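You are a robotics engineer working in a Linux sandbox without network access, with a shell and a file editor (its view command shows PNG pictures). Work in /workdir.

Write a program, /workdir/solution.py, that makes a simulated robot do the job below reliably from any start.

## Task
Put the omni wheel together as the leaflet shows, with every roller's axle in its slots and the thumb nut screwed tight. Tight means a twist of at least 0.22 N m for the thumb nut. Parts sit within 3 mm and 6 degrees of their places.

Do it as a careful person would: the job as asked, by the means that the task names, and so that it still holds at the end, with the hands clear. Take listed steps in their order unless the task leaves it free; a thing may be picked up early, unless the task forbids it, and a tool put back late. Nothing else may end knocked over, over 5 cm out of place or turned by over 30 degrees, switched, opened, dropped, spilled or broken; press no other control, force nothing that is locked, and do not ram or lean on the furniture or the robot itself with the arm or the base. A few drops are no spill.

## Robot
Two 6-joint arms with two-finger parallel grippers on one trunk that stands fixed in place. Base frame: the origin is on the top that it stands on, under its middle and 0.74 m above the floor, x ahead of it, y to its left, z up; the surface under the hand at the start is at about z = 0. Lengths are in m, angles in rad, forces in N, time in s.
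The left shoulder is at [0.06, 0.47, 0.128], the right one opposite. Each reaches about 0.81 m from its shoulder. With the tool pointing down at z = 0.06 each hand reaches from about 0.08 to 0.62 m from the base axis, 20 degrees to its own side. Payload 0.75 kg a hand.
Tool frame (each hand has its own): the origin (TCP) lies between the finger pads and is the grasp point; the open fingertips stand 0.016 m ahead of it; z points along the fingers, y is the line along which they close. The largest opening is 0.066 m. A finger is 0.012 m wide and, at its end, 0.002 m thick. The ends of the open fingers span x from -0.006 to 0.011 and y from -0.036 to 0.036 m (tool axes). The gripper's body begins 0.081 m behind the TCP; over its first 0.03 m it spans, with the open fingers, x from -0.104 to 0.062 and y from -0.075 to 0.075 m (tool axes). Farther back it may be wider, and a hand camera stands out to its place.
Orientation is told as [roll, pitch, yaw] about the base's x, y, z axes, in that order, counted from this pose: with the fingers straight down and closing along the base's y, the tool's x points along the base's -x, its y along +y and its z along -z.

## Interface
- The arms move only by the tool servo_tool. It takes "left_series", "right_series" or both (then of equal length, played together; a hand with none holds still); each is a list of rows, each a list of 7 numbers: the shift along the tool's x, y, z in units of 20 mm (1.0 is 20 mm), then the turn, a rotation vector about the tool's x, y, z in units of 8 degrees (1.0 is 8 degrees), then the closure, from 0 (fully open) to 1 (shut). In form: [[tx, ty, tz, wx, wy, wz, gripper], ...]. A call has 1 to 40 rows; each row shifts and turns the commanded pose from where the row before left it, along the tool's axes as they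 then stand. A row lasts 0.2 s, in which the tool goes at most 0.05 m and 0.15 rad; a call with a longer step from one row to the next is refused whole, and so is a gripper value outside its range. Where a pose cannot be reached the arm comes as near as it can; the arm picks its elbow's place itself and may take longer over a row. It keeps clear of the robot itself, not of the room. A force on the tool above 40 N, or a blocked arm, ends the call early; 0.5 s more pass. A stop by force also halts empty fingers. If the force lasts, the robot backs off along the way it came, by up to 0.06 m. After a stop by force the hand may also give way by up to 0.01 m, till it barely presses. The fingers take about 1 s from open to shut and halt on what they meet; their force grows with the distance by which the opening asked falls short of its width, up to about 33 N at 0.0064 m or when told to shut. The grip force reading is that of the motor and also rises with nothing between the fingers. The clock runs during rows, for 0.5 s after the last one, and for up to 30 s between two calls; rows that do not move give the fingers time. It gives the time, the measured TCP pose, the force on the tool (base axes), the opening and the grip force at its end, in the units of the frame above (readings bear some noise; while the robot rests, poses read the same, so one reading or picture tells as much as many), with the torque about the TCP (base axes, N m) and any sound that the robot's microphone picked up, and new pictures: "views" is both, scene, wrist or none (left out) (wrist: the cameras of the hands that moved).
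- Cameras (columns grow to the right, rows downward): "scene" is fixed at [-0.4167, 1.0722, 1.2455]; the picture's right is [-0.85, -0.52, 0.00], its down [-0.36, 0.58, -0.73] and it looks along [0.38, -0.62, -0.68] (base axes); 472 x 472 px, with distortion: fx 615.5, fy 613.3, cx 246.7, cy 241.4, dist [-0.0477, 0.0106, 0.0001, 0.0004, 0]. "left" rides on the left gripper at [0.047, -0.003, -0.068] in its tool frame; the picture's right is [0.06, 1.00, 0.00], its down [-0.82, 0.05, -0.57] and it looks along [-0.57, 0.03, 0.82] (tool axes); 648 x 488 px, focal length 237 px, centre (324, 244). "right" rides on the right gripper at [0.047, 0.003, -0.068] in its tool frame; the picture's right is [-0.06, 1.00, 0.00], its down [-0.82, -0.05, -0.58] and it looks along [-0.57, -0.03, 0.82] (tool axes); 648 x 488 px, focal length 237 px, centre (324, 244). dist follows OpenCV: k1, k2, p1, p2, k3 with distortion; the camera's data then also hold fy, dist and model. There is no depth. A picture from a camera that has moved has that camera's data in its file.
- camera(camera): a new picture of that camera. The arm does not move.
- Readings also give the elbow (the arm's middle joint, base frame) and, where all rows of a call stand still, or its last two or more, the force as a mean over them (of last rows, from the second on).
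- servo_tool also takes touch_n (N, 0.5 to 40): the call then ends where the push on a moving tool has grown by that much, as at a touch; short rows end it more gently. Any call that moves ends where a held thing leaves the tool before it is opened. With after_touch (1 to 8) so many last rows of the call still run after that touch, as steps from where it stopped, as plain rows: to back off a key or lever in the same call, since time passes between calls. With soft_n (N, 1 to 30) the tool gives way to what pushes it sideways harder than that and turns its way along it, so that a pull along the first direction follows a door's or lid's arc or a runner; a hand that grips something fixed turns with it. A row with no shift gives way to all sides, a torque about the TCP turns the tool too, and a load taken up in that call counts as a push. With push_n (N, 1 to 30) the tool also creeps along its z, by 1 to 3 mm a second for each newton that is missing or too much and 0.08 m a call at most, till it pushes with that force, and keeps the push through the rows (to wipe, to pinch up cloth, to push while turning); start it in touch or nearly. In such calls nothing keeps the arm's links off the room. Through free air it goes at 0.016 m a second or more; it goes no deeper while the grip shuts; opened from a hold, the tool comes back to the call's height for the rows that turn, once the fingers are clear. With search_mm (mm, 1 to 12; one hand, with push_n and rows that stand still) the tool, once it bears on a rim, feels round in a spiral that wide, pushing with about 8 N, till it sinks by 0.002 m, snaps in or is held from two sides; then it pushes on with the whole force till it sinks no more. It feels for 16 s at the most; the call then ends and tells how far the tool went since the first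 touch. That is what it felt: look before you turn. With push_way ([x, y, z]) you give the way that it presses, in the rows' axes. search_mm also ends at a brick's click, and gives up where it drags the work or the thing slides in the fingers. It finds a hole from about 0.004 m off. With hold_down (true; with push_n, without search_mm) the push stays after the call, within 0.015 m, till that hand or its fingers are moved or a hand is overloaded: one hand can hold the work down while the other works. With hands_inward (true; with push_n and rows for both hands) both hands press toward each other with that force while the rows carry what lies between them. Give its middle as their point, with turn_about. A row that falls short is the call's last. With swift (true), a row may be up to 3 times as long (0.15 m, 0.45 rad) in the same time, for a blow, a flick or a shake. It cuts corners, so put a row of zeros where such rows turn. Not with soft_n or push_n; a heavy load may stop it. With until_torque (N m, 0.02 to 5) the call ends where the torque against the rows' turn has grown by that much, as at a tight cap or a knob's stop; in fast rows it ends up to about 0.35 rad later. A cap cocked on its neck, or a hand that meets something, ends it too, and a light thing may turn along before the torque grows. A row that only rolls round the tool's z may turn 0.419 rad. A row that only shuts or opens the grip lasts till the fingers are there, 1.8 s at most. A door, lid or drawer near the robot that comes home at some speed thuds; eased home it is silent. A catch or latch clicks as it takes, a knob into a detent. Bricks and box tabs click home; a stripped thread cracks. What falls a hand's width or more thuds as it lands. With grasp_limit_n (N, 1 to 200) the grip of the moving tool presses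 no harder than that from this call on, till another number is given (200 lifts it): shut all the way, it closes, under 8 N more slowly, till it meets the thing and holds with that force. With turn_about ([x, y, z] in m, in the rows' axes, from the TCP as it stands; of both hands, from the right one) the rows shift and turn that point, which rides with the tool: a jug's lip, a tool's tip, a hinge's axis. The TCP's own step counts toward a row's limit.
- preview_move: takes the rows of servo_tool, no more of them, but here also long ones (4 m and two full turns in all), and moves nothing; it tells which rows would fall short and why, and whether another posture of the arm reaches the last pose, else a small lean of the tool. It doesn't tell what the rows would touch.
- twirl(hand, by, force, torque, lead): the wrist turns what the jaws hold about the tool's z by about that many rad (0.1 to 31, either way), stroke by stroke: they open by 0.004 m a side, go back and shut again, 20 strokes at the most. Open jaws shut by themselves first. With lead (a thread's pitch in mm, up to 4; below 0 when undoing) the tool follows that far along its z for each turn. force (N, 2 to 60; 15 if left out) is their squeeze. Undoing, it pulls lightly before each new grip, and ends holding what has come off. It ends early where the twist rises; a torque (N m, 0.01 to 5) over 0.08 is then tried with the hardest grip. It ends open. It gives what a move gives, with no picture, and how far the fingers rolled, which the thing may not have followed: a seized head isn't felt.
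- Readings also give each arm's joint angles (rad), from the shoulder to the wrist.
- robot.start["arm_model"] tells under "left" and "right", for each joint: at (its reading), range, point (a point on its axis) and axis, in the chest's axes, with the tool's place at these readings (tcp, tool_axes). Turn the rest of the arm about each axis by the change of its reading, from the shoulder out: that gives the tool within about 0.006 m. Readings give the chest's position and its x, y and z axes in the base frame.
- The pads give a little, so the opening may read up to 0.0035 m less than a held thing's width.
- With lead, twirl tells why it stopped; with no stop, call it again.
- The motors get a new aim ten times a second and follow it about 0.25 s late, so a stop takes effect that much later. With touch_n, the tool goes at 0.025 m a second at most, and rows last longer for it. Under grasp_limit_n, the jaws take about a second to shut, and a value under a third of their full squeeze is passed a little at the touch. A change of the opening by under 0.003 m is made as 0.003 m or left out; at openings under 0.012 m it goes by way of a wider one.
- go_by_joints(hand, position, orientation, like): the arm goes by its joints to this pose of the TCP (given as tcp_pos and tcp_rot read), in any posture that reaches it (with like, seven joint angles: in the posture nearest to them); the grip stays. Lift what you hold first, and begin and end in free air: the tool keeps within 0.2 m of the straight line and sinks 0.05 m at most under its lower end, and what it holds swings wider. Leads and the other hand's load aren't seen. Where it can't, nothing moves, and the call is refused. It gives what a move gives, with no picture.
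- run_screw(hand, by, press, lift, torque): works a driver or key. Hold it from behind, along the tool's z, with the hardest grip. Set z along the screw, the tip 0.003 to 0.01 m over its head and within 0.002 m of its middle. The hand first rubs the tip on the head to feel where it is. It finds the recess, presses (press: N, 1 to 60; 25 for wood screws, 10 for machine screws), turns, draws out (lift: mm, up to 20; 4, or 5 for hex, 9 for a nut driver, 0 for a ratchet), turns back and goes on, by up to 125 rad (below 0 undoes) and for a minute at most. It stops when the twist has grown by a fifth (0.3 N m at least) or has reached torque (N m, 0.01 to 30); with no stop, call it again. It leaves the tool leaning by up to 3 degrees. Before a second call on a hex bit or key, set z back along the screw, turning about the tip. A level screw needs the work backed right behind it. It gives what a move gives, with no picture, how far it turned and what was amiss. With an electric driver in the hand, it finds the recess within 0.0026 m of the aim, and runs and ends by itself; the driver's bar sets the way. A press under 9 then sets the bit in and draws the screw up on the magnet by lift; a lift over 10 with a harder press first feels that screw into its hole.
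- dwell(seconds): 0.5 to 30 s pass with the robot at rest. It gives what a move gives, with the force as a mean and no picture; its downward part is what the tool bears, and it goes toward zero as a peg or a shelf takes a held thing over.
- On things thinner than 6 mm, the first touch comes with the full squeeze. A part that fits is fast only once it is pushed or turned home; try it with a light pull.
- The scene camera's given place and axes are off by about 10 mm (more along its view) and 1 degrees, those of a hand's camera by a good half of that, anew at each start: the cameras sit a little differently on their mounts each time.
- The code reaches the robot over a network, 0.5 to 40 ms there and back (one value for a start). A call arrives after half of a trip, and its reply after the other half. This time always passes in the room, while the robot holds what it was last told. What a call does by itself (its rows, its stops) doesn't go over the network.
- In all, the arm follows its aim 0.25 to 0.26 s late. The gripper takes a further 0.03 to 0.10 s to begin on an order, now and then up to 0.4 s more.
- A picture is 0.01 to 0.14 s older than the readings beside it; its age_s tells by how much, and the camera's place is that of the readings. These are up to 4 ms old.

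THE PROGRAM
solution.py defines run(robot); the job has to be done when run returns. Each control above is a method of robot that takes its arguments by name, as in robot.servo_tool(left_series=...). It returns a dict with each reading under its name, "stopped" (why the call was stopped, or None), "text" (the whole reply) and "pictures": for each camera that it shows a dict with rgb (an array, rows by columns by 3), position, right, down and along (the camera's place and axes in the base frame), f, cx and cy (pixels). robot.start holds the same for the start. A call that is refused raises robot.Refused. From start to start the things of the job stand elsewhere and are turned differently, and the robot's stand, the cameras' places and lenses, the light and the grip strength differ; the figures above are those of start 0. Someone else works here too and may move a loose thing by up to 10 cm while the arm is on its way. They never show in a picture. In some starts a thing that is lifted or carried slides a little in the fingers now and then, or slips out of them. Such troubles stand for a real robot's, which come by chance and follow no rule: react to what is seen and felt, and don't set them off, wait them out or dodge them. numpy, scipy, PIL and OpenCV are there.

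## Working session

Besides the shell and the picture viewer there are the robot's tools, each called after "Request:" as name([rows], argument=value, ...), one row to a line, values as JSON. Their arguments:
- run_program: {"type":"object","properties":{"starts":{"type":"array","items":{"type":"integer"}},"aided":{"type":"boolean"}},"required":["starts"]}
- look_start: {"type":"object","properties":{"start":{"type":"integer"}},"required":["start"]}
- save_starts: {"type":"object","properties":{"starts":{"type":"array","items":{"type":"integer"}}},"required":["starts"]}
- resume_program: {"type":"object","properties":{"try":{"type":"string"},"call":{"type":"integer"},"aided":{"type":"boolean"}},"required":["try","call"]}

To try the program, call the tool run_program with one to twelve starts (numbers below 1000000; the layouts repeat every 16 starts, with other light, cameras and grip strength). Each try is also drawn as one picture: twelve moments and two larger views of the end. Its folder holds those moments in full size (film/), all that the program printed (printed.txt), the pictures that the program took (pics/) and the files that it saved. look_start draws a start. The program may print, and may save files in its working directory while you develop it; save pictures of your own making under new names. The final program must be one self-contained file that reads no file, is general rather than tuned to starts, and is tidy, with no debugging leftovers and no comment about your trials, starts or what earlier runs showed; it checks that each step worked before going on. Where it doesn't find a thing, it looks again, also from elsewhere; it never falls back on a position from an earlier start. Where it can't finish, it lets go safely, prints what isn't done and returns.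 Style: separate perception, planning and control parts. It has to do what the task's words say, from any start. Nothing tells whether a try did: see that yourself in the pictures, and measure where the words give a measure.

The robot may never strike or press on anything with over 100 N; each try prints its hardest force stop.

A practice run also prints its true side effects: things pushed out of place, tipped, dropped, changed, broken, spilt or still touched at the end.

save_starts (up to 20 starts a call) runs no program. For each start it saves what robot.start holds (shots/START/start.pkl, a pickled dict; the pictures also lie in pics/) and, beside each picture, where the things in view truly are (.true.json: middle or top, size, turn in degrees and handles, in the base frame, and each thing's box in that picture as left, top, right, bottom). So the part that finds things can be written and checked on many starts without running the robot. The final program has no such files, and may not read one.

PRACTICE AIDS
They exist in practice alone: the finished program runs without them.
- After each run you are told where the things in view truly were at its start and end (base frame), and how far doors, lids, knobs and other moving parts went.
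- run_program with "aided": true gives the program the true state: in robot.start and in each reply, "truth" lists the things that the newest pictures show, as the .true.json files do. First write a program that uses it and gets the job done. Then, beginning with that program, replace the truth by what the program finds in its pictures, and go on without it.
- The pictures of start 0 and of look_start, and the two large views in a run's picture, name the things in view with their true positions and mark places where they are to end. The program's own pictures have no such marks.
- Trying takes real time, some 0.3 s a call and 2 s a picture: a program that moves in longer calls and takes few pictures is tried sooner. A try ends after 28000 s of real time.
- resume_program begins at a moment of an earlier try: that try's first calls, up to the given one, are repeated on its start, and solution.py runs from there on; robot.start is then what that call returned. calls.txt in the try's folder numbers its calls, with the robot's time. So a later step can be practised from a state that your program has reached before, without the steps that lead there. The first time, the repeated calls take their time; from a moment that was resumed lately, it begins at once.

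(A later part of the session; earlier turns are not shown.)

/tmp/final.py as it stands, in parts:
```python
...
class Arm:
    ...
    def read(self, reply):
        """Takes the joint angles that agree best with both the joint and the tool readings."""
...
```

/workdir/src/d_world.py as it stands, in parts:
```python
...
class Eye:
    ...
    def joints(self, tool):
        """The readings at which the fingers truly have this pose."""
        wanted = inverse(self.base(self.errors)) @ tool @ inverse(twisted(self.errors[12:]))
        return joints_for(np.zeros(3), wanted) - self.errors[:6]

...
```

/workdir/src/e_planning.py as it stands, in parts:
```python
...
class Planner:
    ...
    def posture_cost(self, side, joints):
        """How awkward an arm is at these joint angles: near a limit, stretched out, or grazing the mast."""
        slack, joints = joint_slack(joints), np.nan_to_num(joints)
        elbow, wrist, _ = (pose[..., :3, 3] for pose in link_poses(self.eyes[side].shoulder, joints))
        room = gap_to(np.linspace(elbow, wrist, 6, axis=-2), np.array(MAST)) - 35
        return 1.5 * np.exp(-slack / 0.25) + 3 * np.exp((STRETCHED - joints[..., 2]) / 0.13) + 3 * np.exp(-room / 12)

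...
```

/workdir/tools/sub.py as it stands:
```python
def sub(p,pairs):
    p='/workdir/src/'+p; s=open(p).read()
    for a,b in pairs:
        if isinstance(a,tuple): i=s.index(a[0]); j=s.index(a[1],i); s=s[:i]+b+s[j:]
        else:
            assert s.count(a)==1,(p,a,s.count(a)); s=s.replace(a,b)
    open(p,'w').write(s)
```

```bash
cd /workdir; cat src/e_planning.py; sed -n 330,372p src/g_task.py
```

```text
# ======================================================================================
# Planning
# ======================================================================================

PAD_MIDDLE = 2.0                   # where the finger pads lie along the tool's x
HOPELESS = 20.0                    # stands for the cost of what no arm can do
RELAY = 1.2                        # the cost of handing a part over by way of the table
STRETCHED = 0.72                   # with its elbow straighter than this an arm is clumsy
MIDDLE = shift(265.0, 0.0)         # both arms work well around here
TABLE_TOP = (0, 0, 5000, 0)        # as a pillar
OPENINGS = {"roller": 40.0, "hub": 40.0, "blue": 52.0, "black": 64.0, "nut": 56.0}
WIDTHS = {"roller": (27, 28), "hub": (15.5, 16), "blue": (30, 30), "black": (42, 42), "nut": (32.8, 34)}
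NARROW = 9.0                       # where room is scarce the fingers open this much wider than the part
HEADROOM = {"roller": 40.0, "hub": 45.0, "blue": 80.0, "black": 55.0, "nut": 32.0}
STROKE, SHORT_STROKE = 270 * DEG, 90 * DEG      # of the wrist on the nut: alone, and beside the other hand
BODY_BOXES = np.array([[(-25, -75, -106), (25, 75, -79)],            # opposite corners of: the rail
                       [(20, -12, -96), (62, 12, -72)],              # the camera
                       [(-106, -26, -145), (-24, 26, -94)],          # the box across from it
                       [(-42, -42, -235), (42, 42, -106)]], float)   # the wrist
BODY = np.array([point for box in BODY_BOXES
                 for point in product(*(np.linspace(low, high, 2 + int((high - low) / 45)) for low, high in box.T))])
FINGER = np.array([(x, y, z) for z, y, span in (
    (16, 1.4, (-2.5, 7.6)), (2, 7.7, (-7.5, 10.4)), (-12, 14, (-12.5, 13)),
    (-25, 19.8, (-17.2, 15.7)), (-40, 29, (-23, 24)), (-58, 36, (-32, 26))) for x in np.linspace(*span, 3)])
OUTLINES = {"roller": prism(polygon(BARREL, 6), -AXLE_HALF, AXLE_HALF), "nut": prism(polygon(NUT_RADIUS, 6), 0, 14),
            **{name: np.vstack([prism(polygon(radius, 12), 0, 20) for radius in (RIM, 44, 22)]) for name in STARS}}


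def grips(name):
    """Tool poses, in a part's own axes, in which it can be held, and how much each is disliked."""
    if name == "roller":
        tilts = np.array([0, -14, 14, -28, 28]) * DEG
        return inverse(LYING) @ turn(1, tilts) @ TOOL_DOWN @ shift(-PAD_MIDDLE, 0, -8), 1.2 * tilts ** 2
    if name == "nut":       # by two flats, from any side; the first grip has the nut on the wrist's axis
        tilts = wrap(np.arange(36) * 10 * DEG)
        tips, margin = turn(2, 15 * DEG) @ turn(1, tilts) @ TOOL_DOWN @ shift(z=4.5), 2 + 5 * np.abs(np.sin(tilts))
        tips[:, 2, 3] = np.clip(NUT_MIDDLE + tips[:, 2, 3], margin, NUT_TOP - margin)
        tips[1:] = tips[1:] @ shift(-PAD_MIDDLE)
        return tips @ shift(z=-FINGER_TIP), 6 * np.minimum(np.abs(tilts), 40 * DEG) ** 2
    spins, tilts = np.array(list(product(np.arange(4) * STEP / 4, np.array([0, -10, 10, -20, 20]) * DEG))).T
    grasp = turn(2, spins) @ turn(1, tilts) @ TOOL_DOWN @ shift(-PAD_MIDDLE, 0, -FINGER_TIP)
    grasp[:, 2, 3] += {"hub": 44.0, "blue": BLUE_TOP, "black": BLACK_TOP}[name] + 2 + 5 * np.abs(tilts)
    return grasp, 6 * tilts ** 2


def like_poses(name, pose, fitted):
    """Poses of a part that look the same as this one (a site, for a roller), and how much each is disliked."""
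    if name != "roller":
        count = 12 if name == "nut" else 5
        return pose @ turn(2, np.arange(count) * 2 * np.pi / count), np.zeros(count)
    leans = np.array([12, 20, 28] if fitted else [0, -9, 9, -18, 18]) * DEG
    leaning = pose @ turn(0, leans)
    return np.concatenate([leaning, leaning @ turn(2, np.pi)]) @ LYING, np.tile(0.8 * leans ** 2, 2)


def rests(name, spot):
    """Poses in which a part stays put on a spot; the first is the right way up."""
    if name != "nut":
        return spot[None]
    return spot @ np.array([np.eye(4), *turn(2, np.arange(12) * 30 * DEG) @ NUT_ON_EDGE, NUT_UPSIDE_DOWN])


def brace_approach(tools):
    return shift(z=8) @ tools @ shift(z=-35)


def gap_to(points, pillars):
    """Least distance of each set of points (... x n x 3) from the pillars."""
    level = np.hypot(points[..., :1] - pillars[:, 0], points[..., 1:2] - pillars[:, 1]) - pillars[:, 2]
    return np.maximum(level, points[..., 2:] - pillars[:, 3]).min((-1, -2), initial=500.0)


def gap_between(tools, others):
    """Least distance between the bodies of hands in these poses."""
    def one_way(pose):
        points = carry(pose, BODY)[..., None, :]
        outside = np.maximum(np.maximum(BODY_BOXES[:, 0] - points, points - BODY_BOXES[:, 1]), 0)
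        return np.linalg.norm(outside, axis=-1).min((-1, -2))

    return np.minimum(one_way(inverse(others) @ tools), one_way(inverse(tools) @ others))


@dataclass
class Transfer:
    """One arm's way to carry a part: its pose where it lies, where it goes, and the tool's pose on it."""
    name: str
    side: str
    source: np.ndarray
    target: np.ndarray
    grip: np.ndarray
    cost: float


class Planner:
    """Plans in the world as it is now, or as it would be with the wheel elsewhere."""

    def __init__(self, world, eyes, wheel=None):
        self.world, self.eyes = world, eyes
        self.wheel = world.wheel if wheel is None else wheel
        self.pillars = world.pillars(self.wheel)

    # ---- room

    def gap_to_leaflet(self, points):
        return SHAPES["leaflet"].gap(carry(inverse(self.world.leaflet), points))

    def close_room(self, tools, name, place):
        """How far the fingers keep from the true shapes of wheel and holders while they shut on a part at a place."""
        tips = [side for opening in (self.opening(name), WIDTHS[name][0]) for side in on_both_fingers(FINGER, opening)]
        points = carry(tools, np.vstack(tips))
        parts = [(SHAPES["holder"], site) for site in self.world.holder_seats if apart(site, place) < 75]
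        if self.wheel is not None and apart(self.wheel, place) < RIM + 35:
            parts += self.world.wheel_parts(self.wheel)
        return np.min([np.full(len(tools), 50.0)] + [shape.gap(carry(inverse(at), points)) for shape, at in parts], 0)

    def body_room(self, tools):
        points = carry(tools, BODY)
        return np.minimum.reduce([gap_to(points, self.pillars + [0, 0, 8, 0]),
                                  self.gap_to_leaflet(points), points[..., 2].min(-1)])

    def finger_room(self, tools, opening, pillars, load=None):
        held = [carry(load.pose, OUTLINES[load.name])] if load else []
        points = carry(tools, np.vstack([*on_both_fingers(FINGER, opening), *held]))
        return np.minimum(gap_to(points, pillars), self.gap_to_leaflet(points))

    def free_spots(self, name, ample=25.0, spacing=28.0):
        """Places on the table where a part has room; first those near the middle that have ample room."""
        pillars = self.world.pillars(None) if name == "hub" else self.pillars
        spots = np.array(list(product(np.arange(110, 420, 10.0), np.arange(-300, 301, 10.0), [0.0])))
        room = np.minimum(gap_to(spots[:, None], pillars), self.gap_to_leaflet(spots[:, None]) - 50)
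        room -= RIM if name in STARS else 25
        chosen = []
        for k in np.argsort(np.linalg.norm(spots - MIDDLE[:3, 3], axis=1) - 3 * np.minimum(room, ample)):
            alone = all(np.linalg.norm(spots[k] - other) > spacing for other in chosen)
            if room[k] > 10 and len(chosen) < 30 and alone:
                chosen.append(spots[k])
        return [shift(*spot[:2], BARREL * (name == "roller")) for spot in chosen]

    # ---- grasps

    def opening(self, name):
        return WIDTHS[name][1] + NARROW if name in self.world.fallen else OPENINGS[name]

    def posture_cost(self, side, joints):
        """How awkward an arm is at these joint angles: near a limit, stretched out, or grazing the mast."""
        slack, joints = joint_slack(joints), np.nan_to_num(joints)
        elbow, wrist, _ = (pose[..., :3, 3] for pose in link_poses(self.eyes[side].shoulder, joints))
        room = gap_to(np.linspace(elbow, wrist, 6, axis=-2), np.array(MAST)) - 35
        return 1.5 * np.exp(-slack / 0.25) + 3 * np.exp((STRETCHED - joints[..., 2]) / 0.13) + 3 * np.exp(-room / 12)

    def distrust(self, side, tools, place):
        """A cost for tool poses like those with which something went wrong at this place."""
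        cost = np.zeros(tools.shape[:-2])
        for other, tool in self.world.shunned:
            if other == side and apart(tool, place) < 25:
                cost += 0.4 + 1.5 * ((tools[..., :3, :3] * tool[:3, :3]).sum((-1, -2)) > 1 + 2 * np.cos(10 * DEG))
        return cost

    def strain(self, side, tools, name, place):
        """How awkward these tool poses are for working on a part at a place; infinite if they won't do."""
        pillars = self.world.pillars(self.wheel, holders=name != "roller" and name not in self.world.fallen)
        pillars = pillars[np.hypot(*(pillars[:, :2] - place[:2, 3]).T) > pillars[:, 2] - 2]
        joints = self.eyes[side].joints(np.array([tools, shift(z=HEADROOM[name]) @ tools]))
        able = ((joint_slack(joints) > 0.03) & (joints[..., 2] > STRETCHED)).all(0) & (tools[..., 2, 2] < -0.52)
        cost = np.full(able.shape, np.inf)
        opening, floor = self.opening(name), HOLDER_BOARD * (name == "roller" and place[2, 3] > HOLDER_SEAT - 3)
        if able.any():
            body = self.body_room(np.array([tools[able], tools[able] @ shift(z=-40)])).min(0)
            if name in self.world.fallen:
                fingers = np.minimum(self.finger_room(tools[able], opening, pillars) + 10,
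                                     self.close_room(tools[able], name, place))
                awkward = 2 * np.exp(-fingers / 2) + 4 * tools[able][:, 2, 1] ** 2
            else:
                fingers = self.finger_room(tools[able], opening, pillars)
                awkward = np.exp(-fingers / 3) / 2
            tips = carry(tools[able], np.vstack(on_both_fingers(FINGER[:3], opening)))[..., 2].min(-1) - floor
            awkward += self.posture_cost(side, joints[:, able]).max(0) + 3 * np.exp(-body / 12) + np.exp(-tips / 1.5) / 2
            cost[able] = np.where((body > 5) & (fingers > 0) & (tips > 0.5), awkward, np.inf)
        return cost + self.distrust(side, tools, place)

    def awkwardness(self, side, tools, load=None):
        """The cost of holding the hand in these poses; with a load, that has to keep off everything too."""
        room = self.body_room(tools)
        if load:
            room = np.minimum(room, self.finger_room(tools, OPENINGS[load.name], self.pillars, load))
        return self.posture_cost(side, self.eyes[side].joints(tools)) + 3 * np.exp(-room / 12)

    def beside(self, side, tool, load):
        """A pose near the given one above the wheel from which the camera sees the wheel past a plate in the hand."""
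        swing, aside = np.array(list(product(np.arange(-90, 91, 15) * DEG, (-160, 160)))).T
        tools = self.wheel @ turn(2, swing) @ inverse(self.wheel) @ tool @ np.array([shift(y=y) for y in aside])
        return tools[(self.awkwardness(side, tools, load) + swing ** 2).argmin()]

    def viewpoints(self, point):
        """The side, and three tool poses turned well apart, from which a camera sees a point from close by."""
        spin, lean, distance = np.array(list(product(np.arange(12) * 30 * DEG, (0, -0.35, 0.35), (60, 110)))).T
        tools = shift(*point) @ turn(2, spin) @ turn(1, lean) @ TOOL_DOWN @ np.array([shift(z=-d) for d in distance])
        room, choices = self.finger_room(tools, 66.0, self.pillars), []
        for side in SIDES:
            cost = self.awkwardness(side, tools) + distance / 100 + HOPELESS * (room < 10)
            chosen = []
            for k in np.argsort(cost):
                if cost[k] < HOPELESS and len(chosen) < 3 and np.all(np.abs(wrap(spin[k] - spin[chosen])) > 50 * DEG):
                    chosen.append(k)
            choices.append((np.sum(cost[chosen] - HOPELESS), side, tools[chosen]))
        return min(choices, key=lambda choice: choice[0])[1:]

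    def options(self, side, name, pose, fitted=False, grip=None):
        """Like poses of a part, and for each grip (rows) and pose: the cost of working there, the wrist's roll."""
        poses, dislike = like_poses(name, pose, fitted)
        tools = poses[None] @ (GRIPS[name][0] if grip is None else grip[None])[:, None]
        cost = self.strain(side, tools, name, pose) + dislike
        if fitted and name == "nut":
            cost[1:] = np.inf
        return poses, cost, np.nan_to_num(self.eyes[side].joints(tools)[..., 5])

    def ends(self, name, pose, fitted=False):
        return {side: self.options(side, name, pose, fitted) for side in SIDES}

    @staticmethod
    def join(name, source, target):
        """The least awkward transfer between two ends."""
        ways, (choices, dislike) = [], GRIPS[name]
        for side in SIDES:
            (sources, picking, roll_from), (targets, placing, roll_to) = source[side], target[side]
            cost = (picking[:, :, None] + placing[:, None] + dislike[:, None, None]
                    + 0.03 * np.abs(roll_from[:, :, None] - roll_to[:, None]))
            grip, first, second = np.unravel_index(cost.argmin(), cost.shape)
            ways.append(Transfer(name, side, sources[first], targets[second], choices[grip], min(cost.min(), HOPELESS)))
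        return min(ways, key=lambda way: way.cost)

    def fitting(self, name):
        """The transfer of a plate or the nut onto the wheel."""
        return self.join(name, self.ends(name, self.world.pose(name)), self.ends(name, self.wheel @ ON_HUB[name], True))

    def roller_shares(self):
        """Shares out the loose rollers among the empty pockets: (star, pocket, transfer) for each."""
        pockets = [(name, k) for name, filled in self.world.filled.items() for k in range(5) if k not in filled]
        if not pockets or not self.world.rollers:
            return []
        sources = [self.ends("roller", site) for site in self.world.rollers]
        targets = [self.ends("roller", self.wheel @ ON_HUB[name] @ seat(name, k), True) for name, k in pockets]
        ways = [[self.join("roller", source, target) for target in targets] for source in sources]
        costs = np.array([[way.cost for way in row] for row in ways])
        costs = np.where([name == self.world.top for name, _ in pockets], 1.2 * costs, costs + 2 * HOPELESS)
        return [(*pockets[p], ways[r][p]) for r, p in zip(*linear_sum_assignment(costs))]

    def relay(self, name, source, target, most):
        """The transfer to a free spot from which a part can go on to its target, if both cost less than the most."""
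        first, last, best = self.ends(name, source), self.ends(name, target, True), None
        for spot in (self.ends(name, pose) for pose in self.free_spots(name)):
            way = self.join(name, first, spot)
            if (cost := way.cost + self.join(name, spot, last).cost) < most:
                best, most = way, cost
        return best

    def rescue(self, name):
        """The next transfer on a fallen part's way to stand upright on a free spot.

        No arm can turn the nut right over at once, so it may first be stood on its edge."""
        source, choices = self.ends(name, self.world.pose(name)), []
        for spot in self.free_spots(name, ample=70.0, spacing=50.0) if name == "nut" else self.free_spots(name):
            upright, *others = (self.ends(name, pose) for pose in rests(name, spot))
            for rest in (upright, *others):
                way = self.join(name, source, rest)
                choices.append((way.cost + (rest is not upright) * (4 + self.join(name, rest, upright).cost / 2), way))
        return min(choices, key=lambda choice: choice[0])[1]

    def outlook(self):
        """How awkward the rest of the job is."""
        total = sum(way.cost * (1 + 0.5 * (name == self.world.top)) for name, _, way in self.roller_shares())
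        for name in ("blue", "black", "nut"):
            if name not in self.world.stack:
                placing = min(cost.min() for _, cost, _ in self.ends(name, self.wheel @ ON_HUB[name], True).values())
                direct = self.fitting(name).cost if self.world.knows(name) else HOPELESS
                total += min(direct, RELAY + 0.6 + placing) * (3 if name == "nut" else 1)
        return total

    def better_stand(self, gain):
        """The transfer of the wheel to where the rest of the job is easier by the given gain, or None."""
        if self.world.top != "hub":
            return None
        stands = [shift(*spot[:2, 3]) @ turn(2, heading(self.wheel[:, 0]) + k * STEP / 4)
                  for spot in self.free_spots("hub")[:8] + [self.wheel] for k in range(4)]
        here, least, best = self.ends("hub", self.wheel), self.outlook() - gain, None
        for stand in stands:
            there = Planner(self.world, self.eyes, stand)
            way = self.join("hub", here, there.ends("hub", stand))
            turned = way.target @ inverse(way.source) @ self.wheel
            if way.cost < HOPELESS and (cost := Planner(self.world, self.eyes, turned).outlook()) < least:
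                least, best = cost, way
        return best

    def destination(self, side, joints, load, pose, fitted=False):
        """Of the poses like the given one, that to which this arm best takes what it holds, and its cost."""
        poses, cost, roll = self.options(side, load.name, pose, fitted, inverse(load.pose))
        cost = cost[0] + 0.03 * np.abs(roll[0] - joints[5])
        return poses[cost.argmin()], min(cost.min(), HOPELESS)

    def turner(self):
        """The side that best turns the nut on the stud."""
        ends = self.ends("nut", self.wheel @ ON_HUB["nut"], True)
        return min(SIDES, key=lambda side: ends[side][1].min())

    def brace(self, side, turner):
        """A pose in which one hand presses on the black plate, and the wrist roll at which the other,
        the turner, can start short strokes on the nut beside it; None if there is none."""
        heads = self.wheel @ ON_HUB["black"] @ turn(2, (np.arange(5) + 0.5) * STEP) @ shift(54, 0, BLACK_TOP)
        swing, lean, roll = np.array(list(product(range(-45, 46, 15), (50, 55, 60), (-90, -30, 0, 30, 90)))).T * DEG
        manners = turn(2, swing) @ turn(1, lean) @ TOOL_DOWN @ shift(2, 0, -FINGER_TIP) @ turn(2, roll)
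        tools = (heads[:, None] @ manners).reshape(-1, 4, 4)
        both = np.array([tools, brace_approach(tools)])
        slack, room = joint_slack(self.eyes[side].joints(both)).min(0), self.body_room(both).min(0)
        cost = self.awkwardness(side, both).max(0) + np.tile(0.3 * swing ** 2 + 4 * (lean - lean.min()), 5)
        able = [k for k in np.argsort(cost)[:80] if slack[k] > 0.03 and room[k] > 5]
        joints = np.tile(self.eyes[turner].joints(self.wheel @ ON_HUB["nut"] @ GRIPS["nut"][0][0]), (21, 1))
        joints[:, 5] = np.arange(-150, 151, 15) * DEG
        turners, width = self.eyes[turner].tool(joints), int(round(SHORT_STROKE / (15 * DEG))) + 3
        choices = []
        for k in able:
            gaps = np.minimum(gap_between(tools[k], turners), self.body_room(turners))
            for first in range(len(joints) - width + 1):
                if (gap := gaps[first:first + width].min()) > 8:
                    choices.append((cost[k] + 4 * np.exp(-gap / 15), k, joints[first + 1, 5]))
        if not choices:
            return None
        note("brace", np.round(min(choices), 2))
        _, k, start = min(choices)
        return tools[k], start

    # ---- ways

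    def line(self, side, tools):
        """Joint angles along straight lines through these tool poses, or None if they leave the arm's reach."""
        way = [tools[0]]
        for start, end in zip(tools, tools[1:]):
            swing = Rotation.from_matrix(start[:3, :3].T @ end[:3, :3]).as_rotvec()
            step = end[:3, 3] - start[:3, 3]
            for share in np.linspace(0, 1, 2 + int(np.linalg.norm(step) / 15 + np.linalg.norm(swing) / 0.15))[1:]:
                way.append(shift(*share * step) @ start @ twisted(np.r_[share * swing, 0, 0, 0]))
        joints = self.eyes[side].joints(np.array(way))
        return joints if joint_slack(joints).min() > -0.06 else None

    def rise(self, side, joints, level):
        """Joint angles up to a level, straight up or, near the end of the reach, drawing back."""
        tool = self.eyes[side].tool(joints)
        height = max(level - tool[2, 3], 0)
        back = unit(self.eyes[side].shoulder - tool[:3, 3]) * [1, 1, 0]
        ways = (self.line(side, [tool, shift(*height * (UP + share * back)) @ tool]) for share in (0, 0.5, 1))
        return min((way for way in ways if way is not None), key=lambda way: max(STRETCHED + 0.15 - way[-1, 2], 0),
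                   default=None)

    def crossings(self, side, first, last):
        """Ways between two postures up in the air: direct, bent along x, and pushed away from the mast."""
        eye = self.eyes[side]
        for bend, radius in product((0, -70, 70, -150), (0, 190)):
            tools = eye.tool(np.array([first, (first + last) / 2, last]))
            tools[1, :3, 3] += bend, 0, 0.2 * abs(bend)
            outward = tools[:, :2, 3]
            push = np.maximum(radius - np.linalg.norm(outward, axis=1, keepdims=True), 0)
            tools[:, :2, 3] += unit(outward) * push
            stops = np.vstack([first, eye.joints(tools), last])
            if joint_slack(stops).min() > -0.06 and (push.any() or not radius):
                yield np.vstack([np.linspace(start, end, 1 + int(np.abs(end - start).max() / 0.04), endpoint=False)
                                 for start, end in zip(stops, stops[1:])])

    def route(self, side, joints, goal, opening, load=None):
        """Joint angles along a way to a tool pose that keeps off everything, or None."""
        eye, obstacles, best, least = self.eyes[side], np.vstack([self.pillars, TABLE_TOP]), None, np.inf
        if joint_slack(eye.joints(goal)) < -0.03:
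            return None
        for level in (0, 100, 120, 140, 165, 190, 250):
            up, down = self.rise(side, joints, level), self.rise(side, eye.joints(goal), level)
            if up is None or down is None:
                continue
            for crossing in self.crossings(side, up[-1], down[-1]):
                path = np.vstack([up[:-1], crossing, down[::-1]])
                tools = eye.tool(path)
                room = np.minimum(self.body_room(tools), self.finger_room(tools, opening, obstacles, load))
                gone = np.r_[0, np.cumsum(np.linalg.norm(np.diff(tools[:, :2, 3], axis=0), axis=1))]
                wanted = np.minimum(25, np.minimum(room[0] + gone / 2, room[-1] + (gone[-1] - gone) / 2))
                cost = np.linalg.norm(np.diff(tools[:, :3, 3], axis=0), axis=1).sum() + 60 * np.max(wanted - room)
                cost += 500 * max(STRETCHED + 0.1 - path[:, 2].min(), 0)
                if cost < least and np.all(room > np.minimum(wanted - 6, 6)):
                    best, least = path, cost
        return best


GRIPS = {name: grips(name) for name in OPENINGS}
    def mount_plate(self, hand, target):
        """Threads a plate over the stud and the post, and lowers it over the rollers."""
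        world, name = self.world, hand.load.name
        manner = inverse(world.wheel) @ target
        clear = STUD_TOP + 12 - target[2, 3]

        def tool(up, spin=0.0):
            return shift(z=up) @ world.wheel @ manner @ turn(2, spin * DEG) @ inverse(hand.load.pose)

        def offset():
            return twist_between(world.wheel @ manner, hand.held)

        self.travel(hand, self.planner.beside(hand.side, tool(clear), hand.load))
        view = hand.look()
        self.check_load(hand, view)
        self.sight_wheel(hand, view)
        self.travel(hand, tool(clear))
        self.check_load(hand, hand.look())
        entry = POST_TOP + 3 - target[2, 3]
        for up in (clear - 8, entry, entry - 12, HOVER) if name == "blue" else (clear - 8, HOVER):
            self.slide(hand, tool(up), speed=15.0)
            note("plate0", up, offset())
            if offset()[5] > up + 7:
                break
            hand.settle(tool(up), target, (0.8, 0.8, 3), tries=4)
            note("plate", up, offset())
        else:
            for _ in range(3):
                self.slide(hand, tool(13), speed=10.0)
                note("plate entry0", offset())
                if offset()[5] > ENTERED:
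                    hand.settle(tool(12.5), target, (0.6, 0.6, 1.2), tries=5)
                note("plate entry", offset())
                self.slide(hand, tool(4), speed=10.0)
                note("plate down", offset())
                if offset()[5] < ENTERED:
                    self.slide(hand, tool(-0.5), speed=10.0)
                    hand.settle(tool(-0.5), target, (3, 3, 1.5), tries=5)
                    break
            self.check_load(hand, hand.look())
        note("plate end", offset())
        for spin in (1.5, -1.5, 3, -3):
            if not 2.5 < offset()[5] < 14:
```

```bash
cd /workdir/tools; cat p_nutdrop.py; cat p_main.py; cat > e_tmp.py <<'EOF'
from sub import sub
sub('/workdir/src/e_planning.py',[("""            awkward += self.posture_cost(side, joints[:, able]).max(0) + 3 * np.exp(-body / 12) + np.exp(-tips / 1.5) / 2
""","""            awkward += 3 * np.exp(-body / 12) + np.exp(-tips / 1.5) / 2
            awkward += self.posture_cost(side, joints[:, able]).max(0)
""")])
EOF
cat sub.py
```

```text
# practice only: drops the nut on purpose, tilted, to exercise the recovery
_next=Assembly.next_transfer; DROPS=[]; RNG=None
def truth_nut(job):
    return [(np.array(t['centre'])*1000,t.get('tilt')) for h in job.hands.values() for t in h.arm.reply.get('truth',[]) if t['name']=='thumb nut'][:1]
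def next_transfer(s,name):
    if name!='nut' or not DROPS: return _next(s,name)
    angle,share=DROPS.pop(0); w=s.world; P=s.planner; src=P.ends('nut',w.pose('nut'))
    far=w.wheel[:2,3]+unit(w.nut[:2,3]-w.wheel[:2,3])*260; xy=far+(w.wheel[:2,3]-far)*share+RNG.normal(0,8,2); xy[0]=np.clip(xy[0],170,370)
    ways=[P.join('nut',src,P.ends('nut',shift(*xy,112)@turn(2,h*30*DEG)@turn(1,a*DEG)@shift(z=-9))) for a in (angle,angle-10,angle-30,0) for h in range(12)]
    way=min(enumerate(ways),key=lambda x:x[1].cost+3*(x[0]//12))[1]
    if way.cost>=HOPELESS: note('NO DROP'); return _next(s,name)
    hand=s.pick(way); s.travel(hand,way.target@inverse(hand.load.pose))
    note('DROP',nut_middle(hand.held),slant(hand.held)/DEG,'wheel',w.wheel[:2,3]); hand.arm.grip(50); hand.load=None; hand.arm.ease(); s.setbacks-=1; s.attempt=None
    raise Setback('dropped on purpose')
Assembly.next_transfer=next_transfer
_survey=Assembly.survey
def survey(s):
    _survey(s); p=s.world.pose('nut'); note('NUT',None if p is None else (nut_middle(p),round(slant(p)/DEG)),'true',[t for e in REC.log[-40:] for t in [(np.array(x['centre'])*1000,x.get('tilt')) for x in e[2].get('truth',[]) if x['name']=='thumb nut']][-1:])
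Assembly.survey=survey
def run(robot):
    global RNG
    RNG=np.random.default_rng(int(1e4*sum(robot.start['left_tcp_pos'])))
    DROPS[:]=[(100,RNG.uniform(0,.6)),(RNG.uniform(30,100),RNG.uniform(.7,1.)),(RNG.uniform(60,100),RNG.uniform(.1,.9))]
    dev(robot,real_run)
def run(robot): dev(robot,real_run)
def sub(p,pairs):
    p='/workdir/src/'+p; s=open(p).read()
    for a,b in pairs:
        if isinstance(a,tuple): i=s.index(a[0]); j=s.index(a[1],i); s=s[:i]+b+s[j:]
        else:
            assert s.count(a)==1,(p,a,s.count(a)); s=s.replace(a,b)
    open(p,'w').write(s)
```

```bash
cd /workdir/tools; sed -i "s#/workdir/src/e_planning.py#e_planning.py#" e_tmp.py; python3 e_tmp.py; python3 final.py /tmp/final.py; 
python3 - <<'EOF'
s=open('/workdir/tools/p_nutdrop.py').read()
s=s.replace("DROPS[:]=[(100,RNG.uniform(0,.6)),(RNG.uniform(30,100),RNG.uniform(.7,1.)),(RNG.uniform(60,100),RNG.uniform(.1,.9))]","DROPS[:]=[(RNG.uniform(60,100),RNG.uniform(.1,.7)),(RNG.uniform(30,100),RNG.uniform(.7,1.))]")
s+="\nMOST_SETBACKS=8\n"
open('/workdir/tools/p_nutdrop.py','w').write(s)
EOF
cd /workdir; tools/build.sh tools/p_main.py; cd tools; time python3 dry.py "0,5" 1 | tail -20; cd ..; tools/build.sh tools/p_nutdrop.py; tail -5 solution.py
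```

```text
2419 lines
0 1 OK  elbow 0.99 fine 1.02 room 22  r1.0 r1.0 r1.3 l1.0 l1.2 lbl1.1 l0.5 l0.6 l1.1 r0.5 r0.5 rbl0.6 rnu0.9 brace2.3 45s
5 1 OK  elbow 0.94 fine 1.10 room 23  r1.0 r1.4 l1.0 l1.0 l1.2 lbl0.8 l0.5 l0.6 r0.5 r1.3 r1.3 rbl1.2 rnu1.0R lnu0.5 brace2.1 38s
    RNG=np.random.default_rng(int(1e4*sum(robot.start['left_tcp_pos'])))
    DROPS[:]=[(RNG.uniform(60,100),RNG.uniform(.1,.7)),(RNG.uniform(30,100),RNG.uniform(.7,1.))]
    dev(robot,real_run)

MOST_SETBACKS=8
real	1m24.297s
user	1m21.272s
sys	0m3.100s
```

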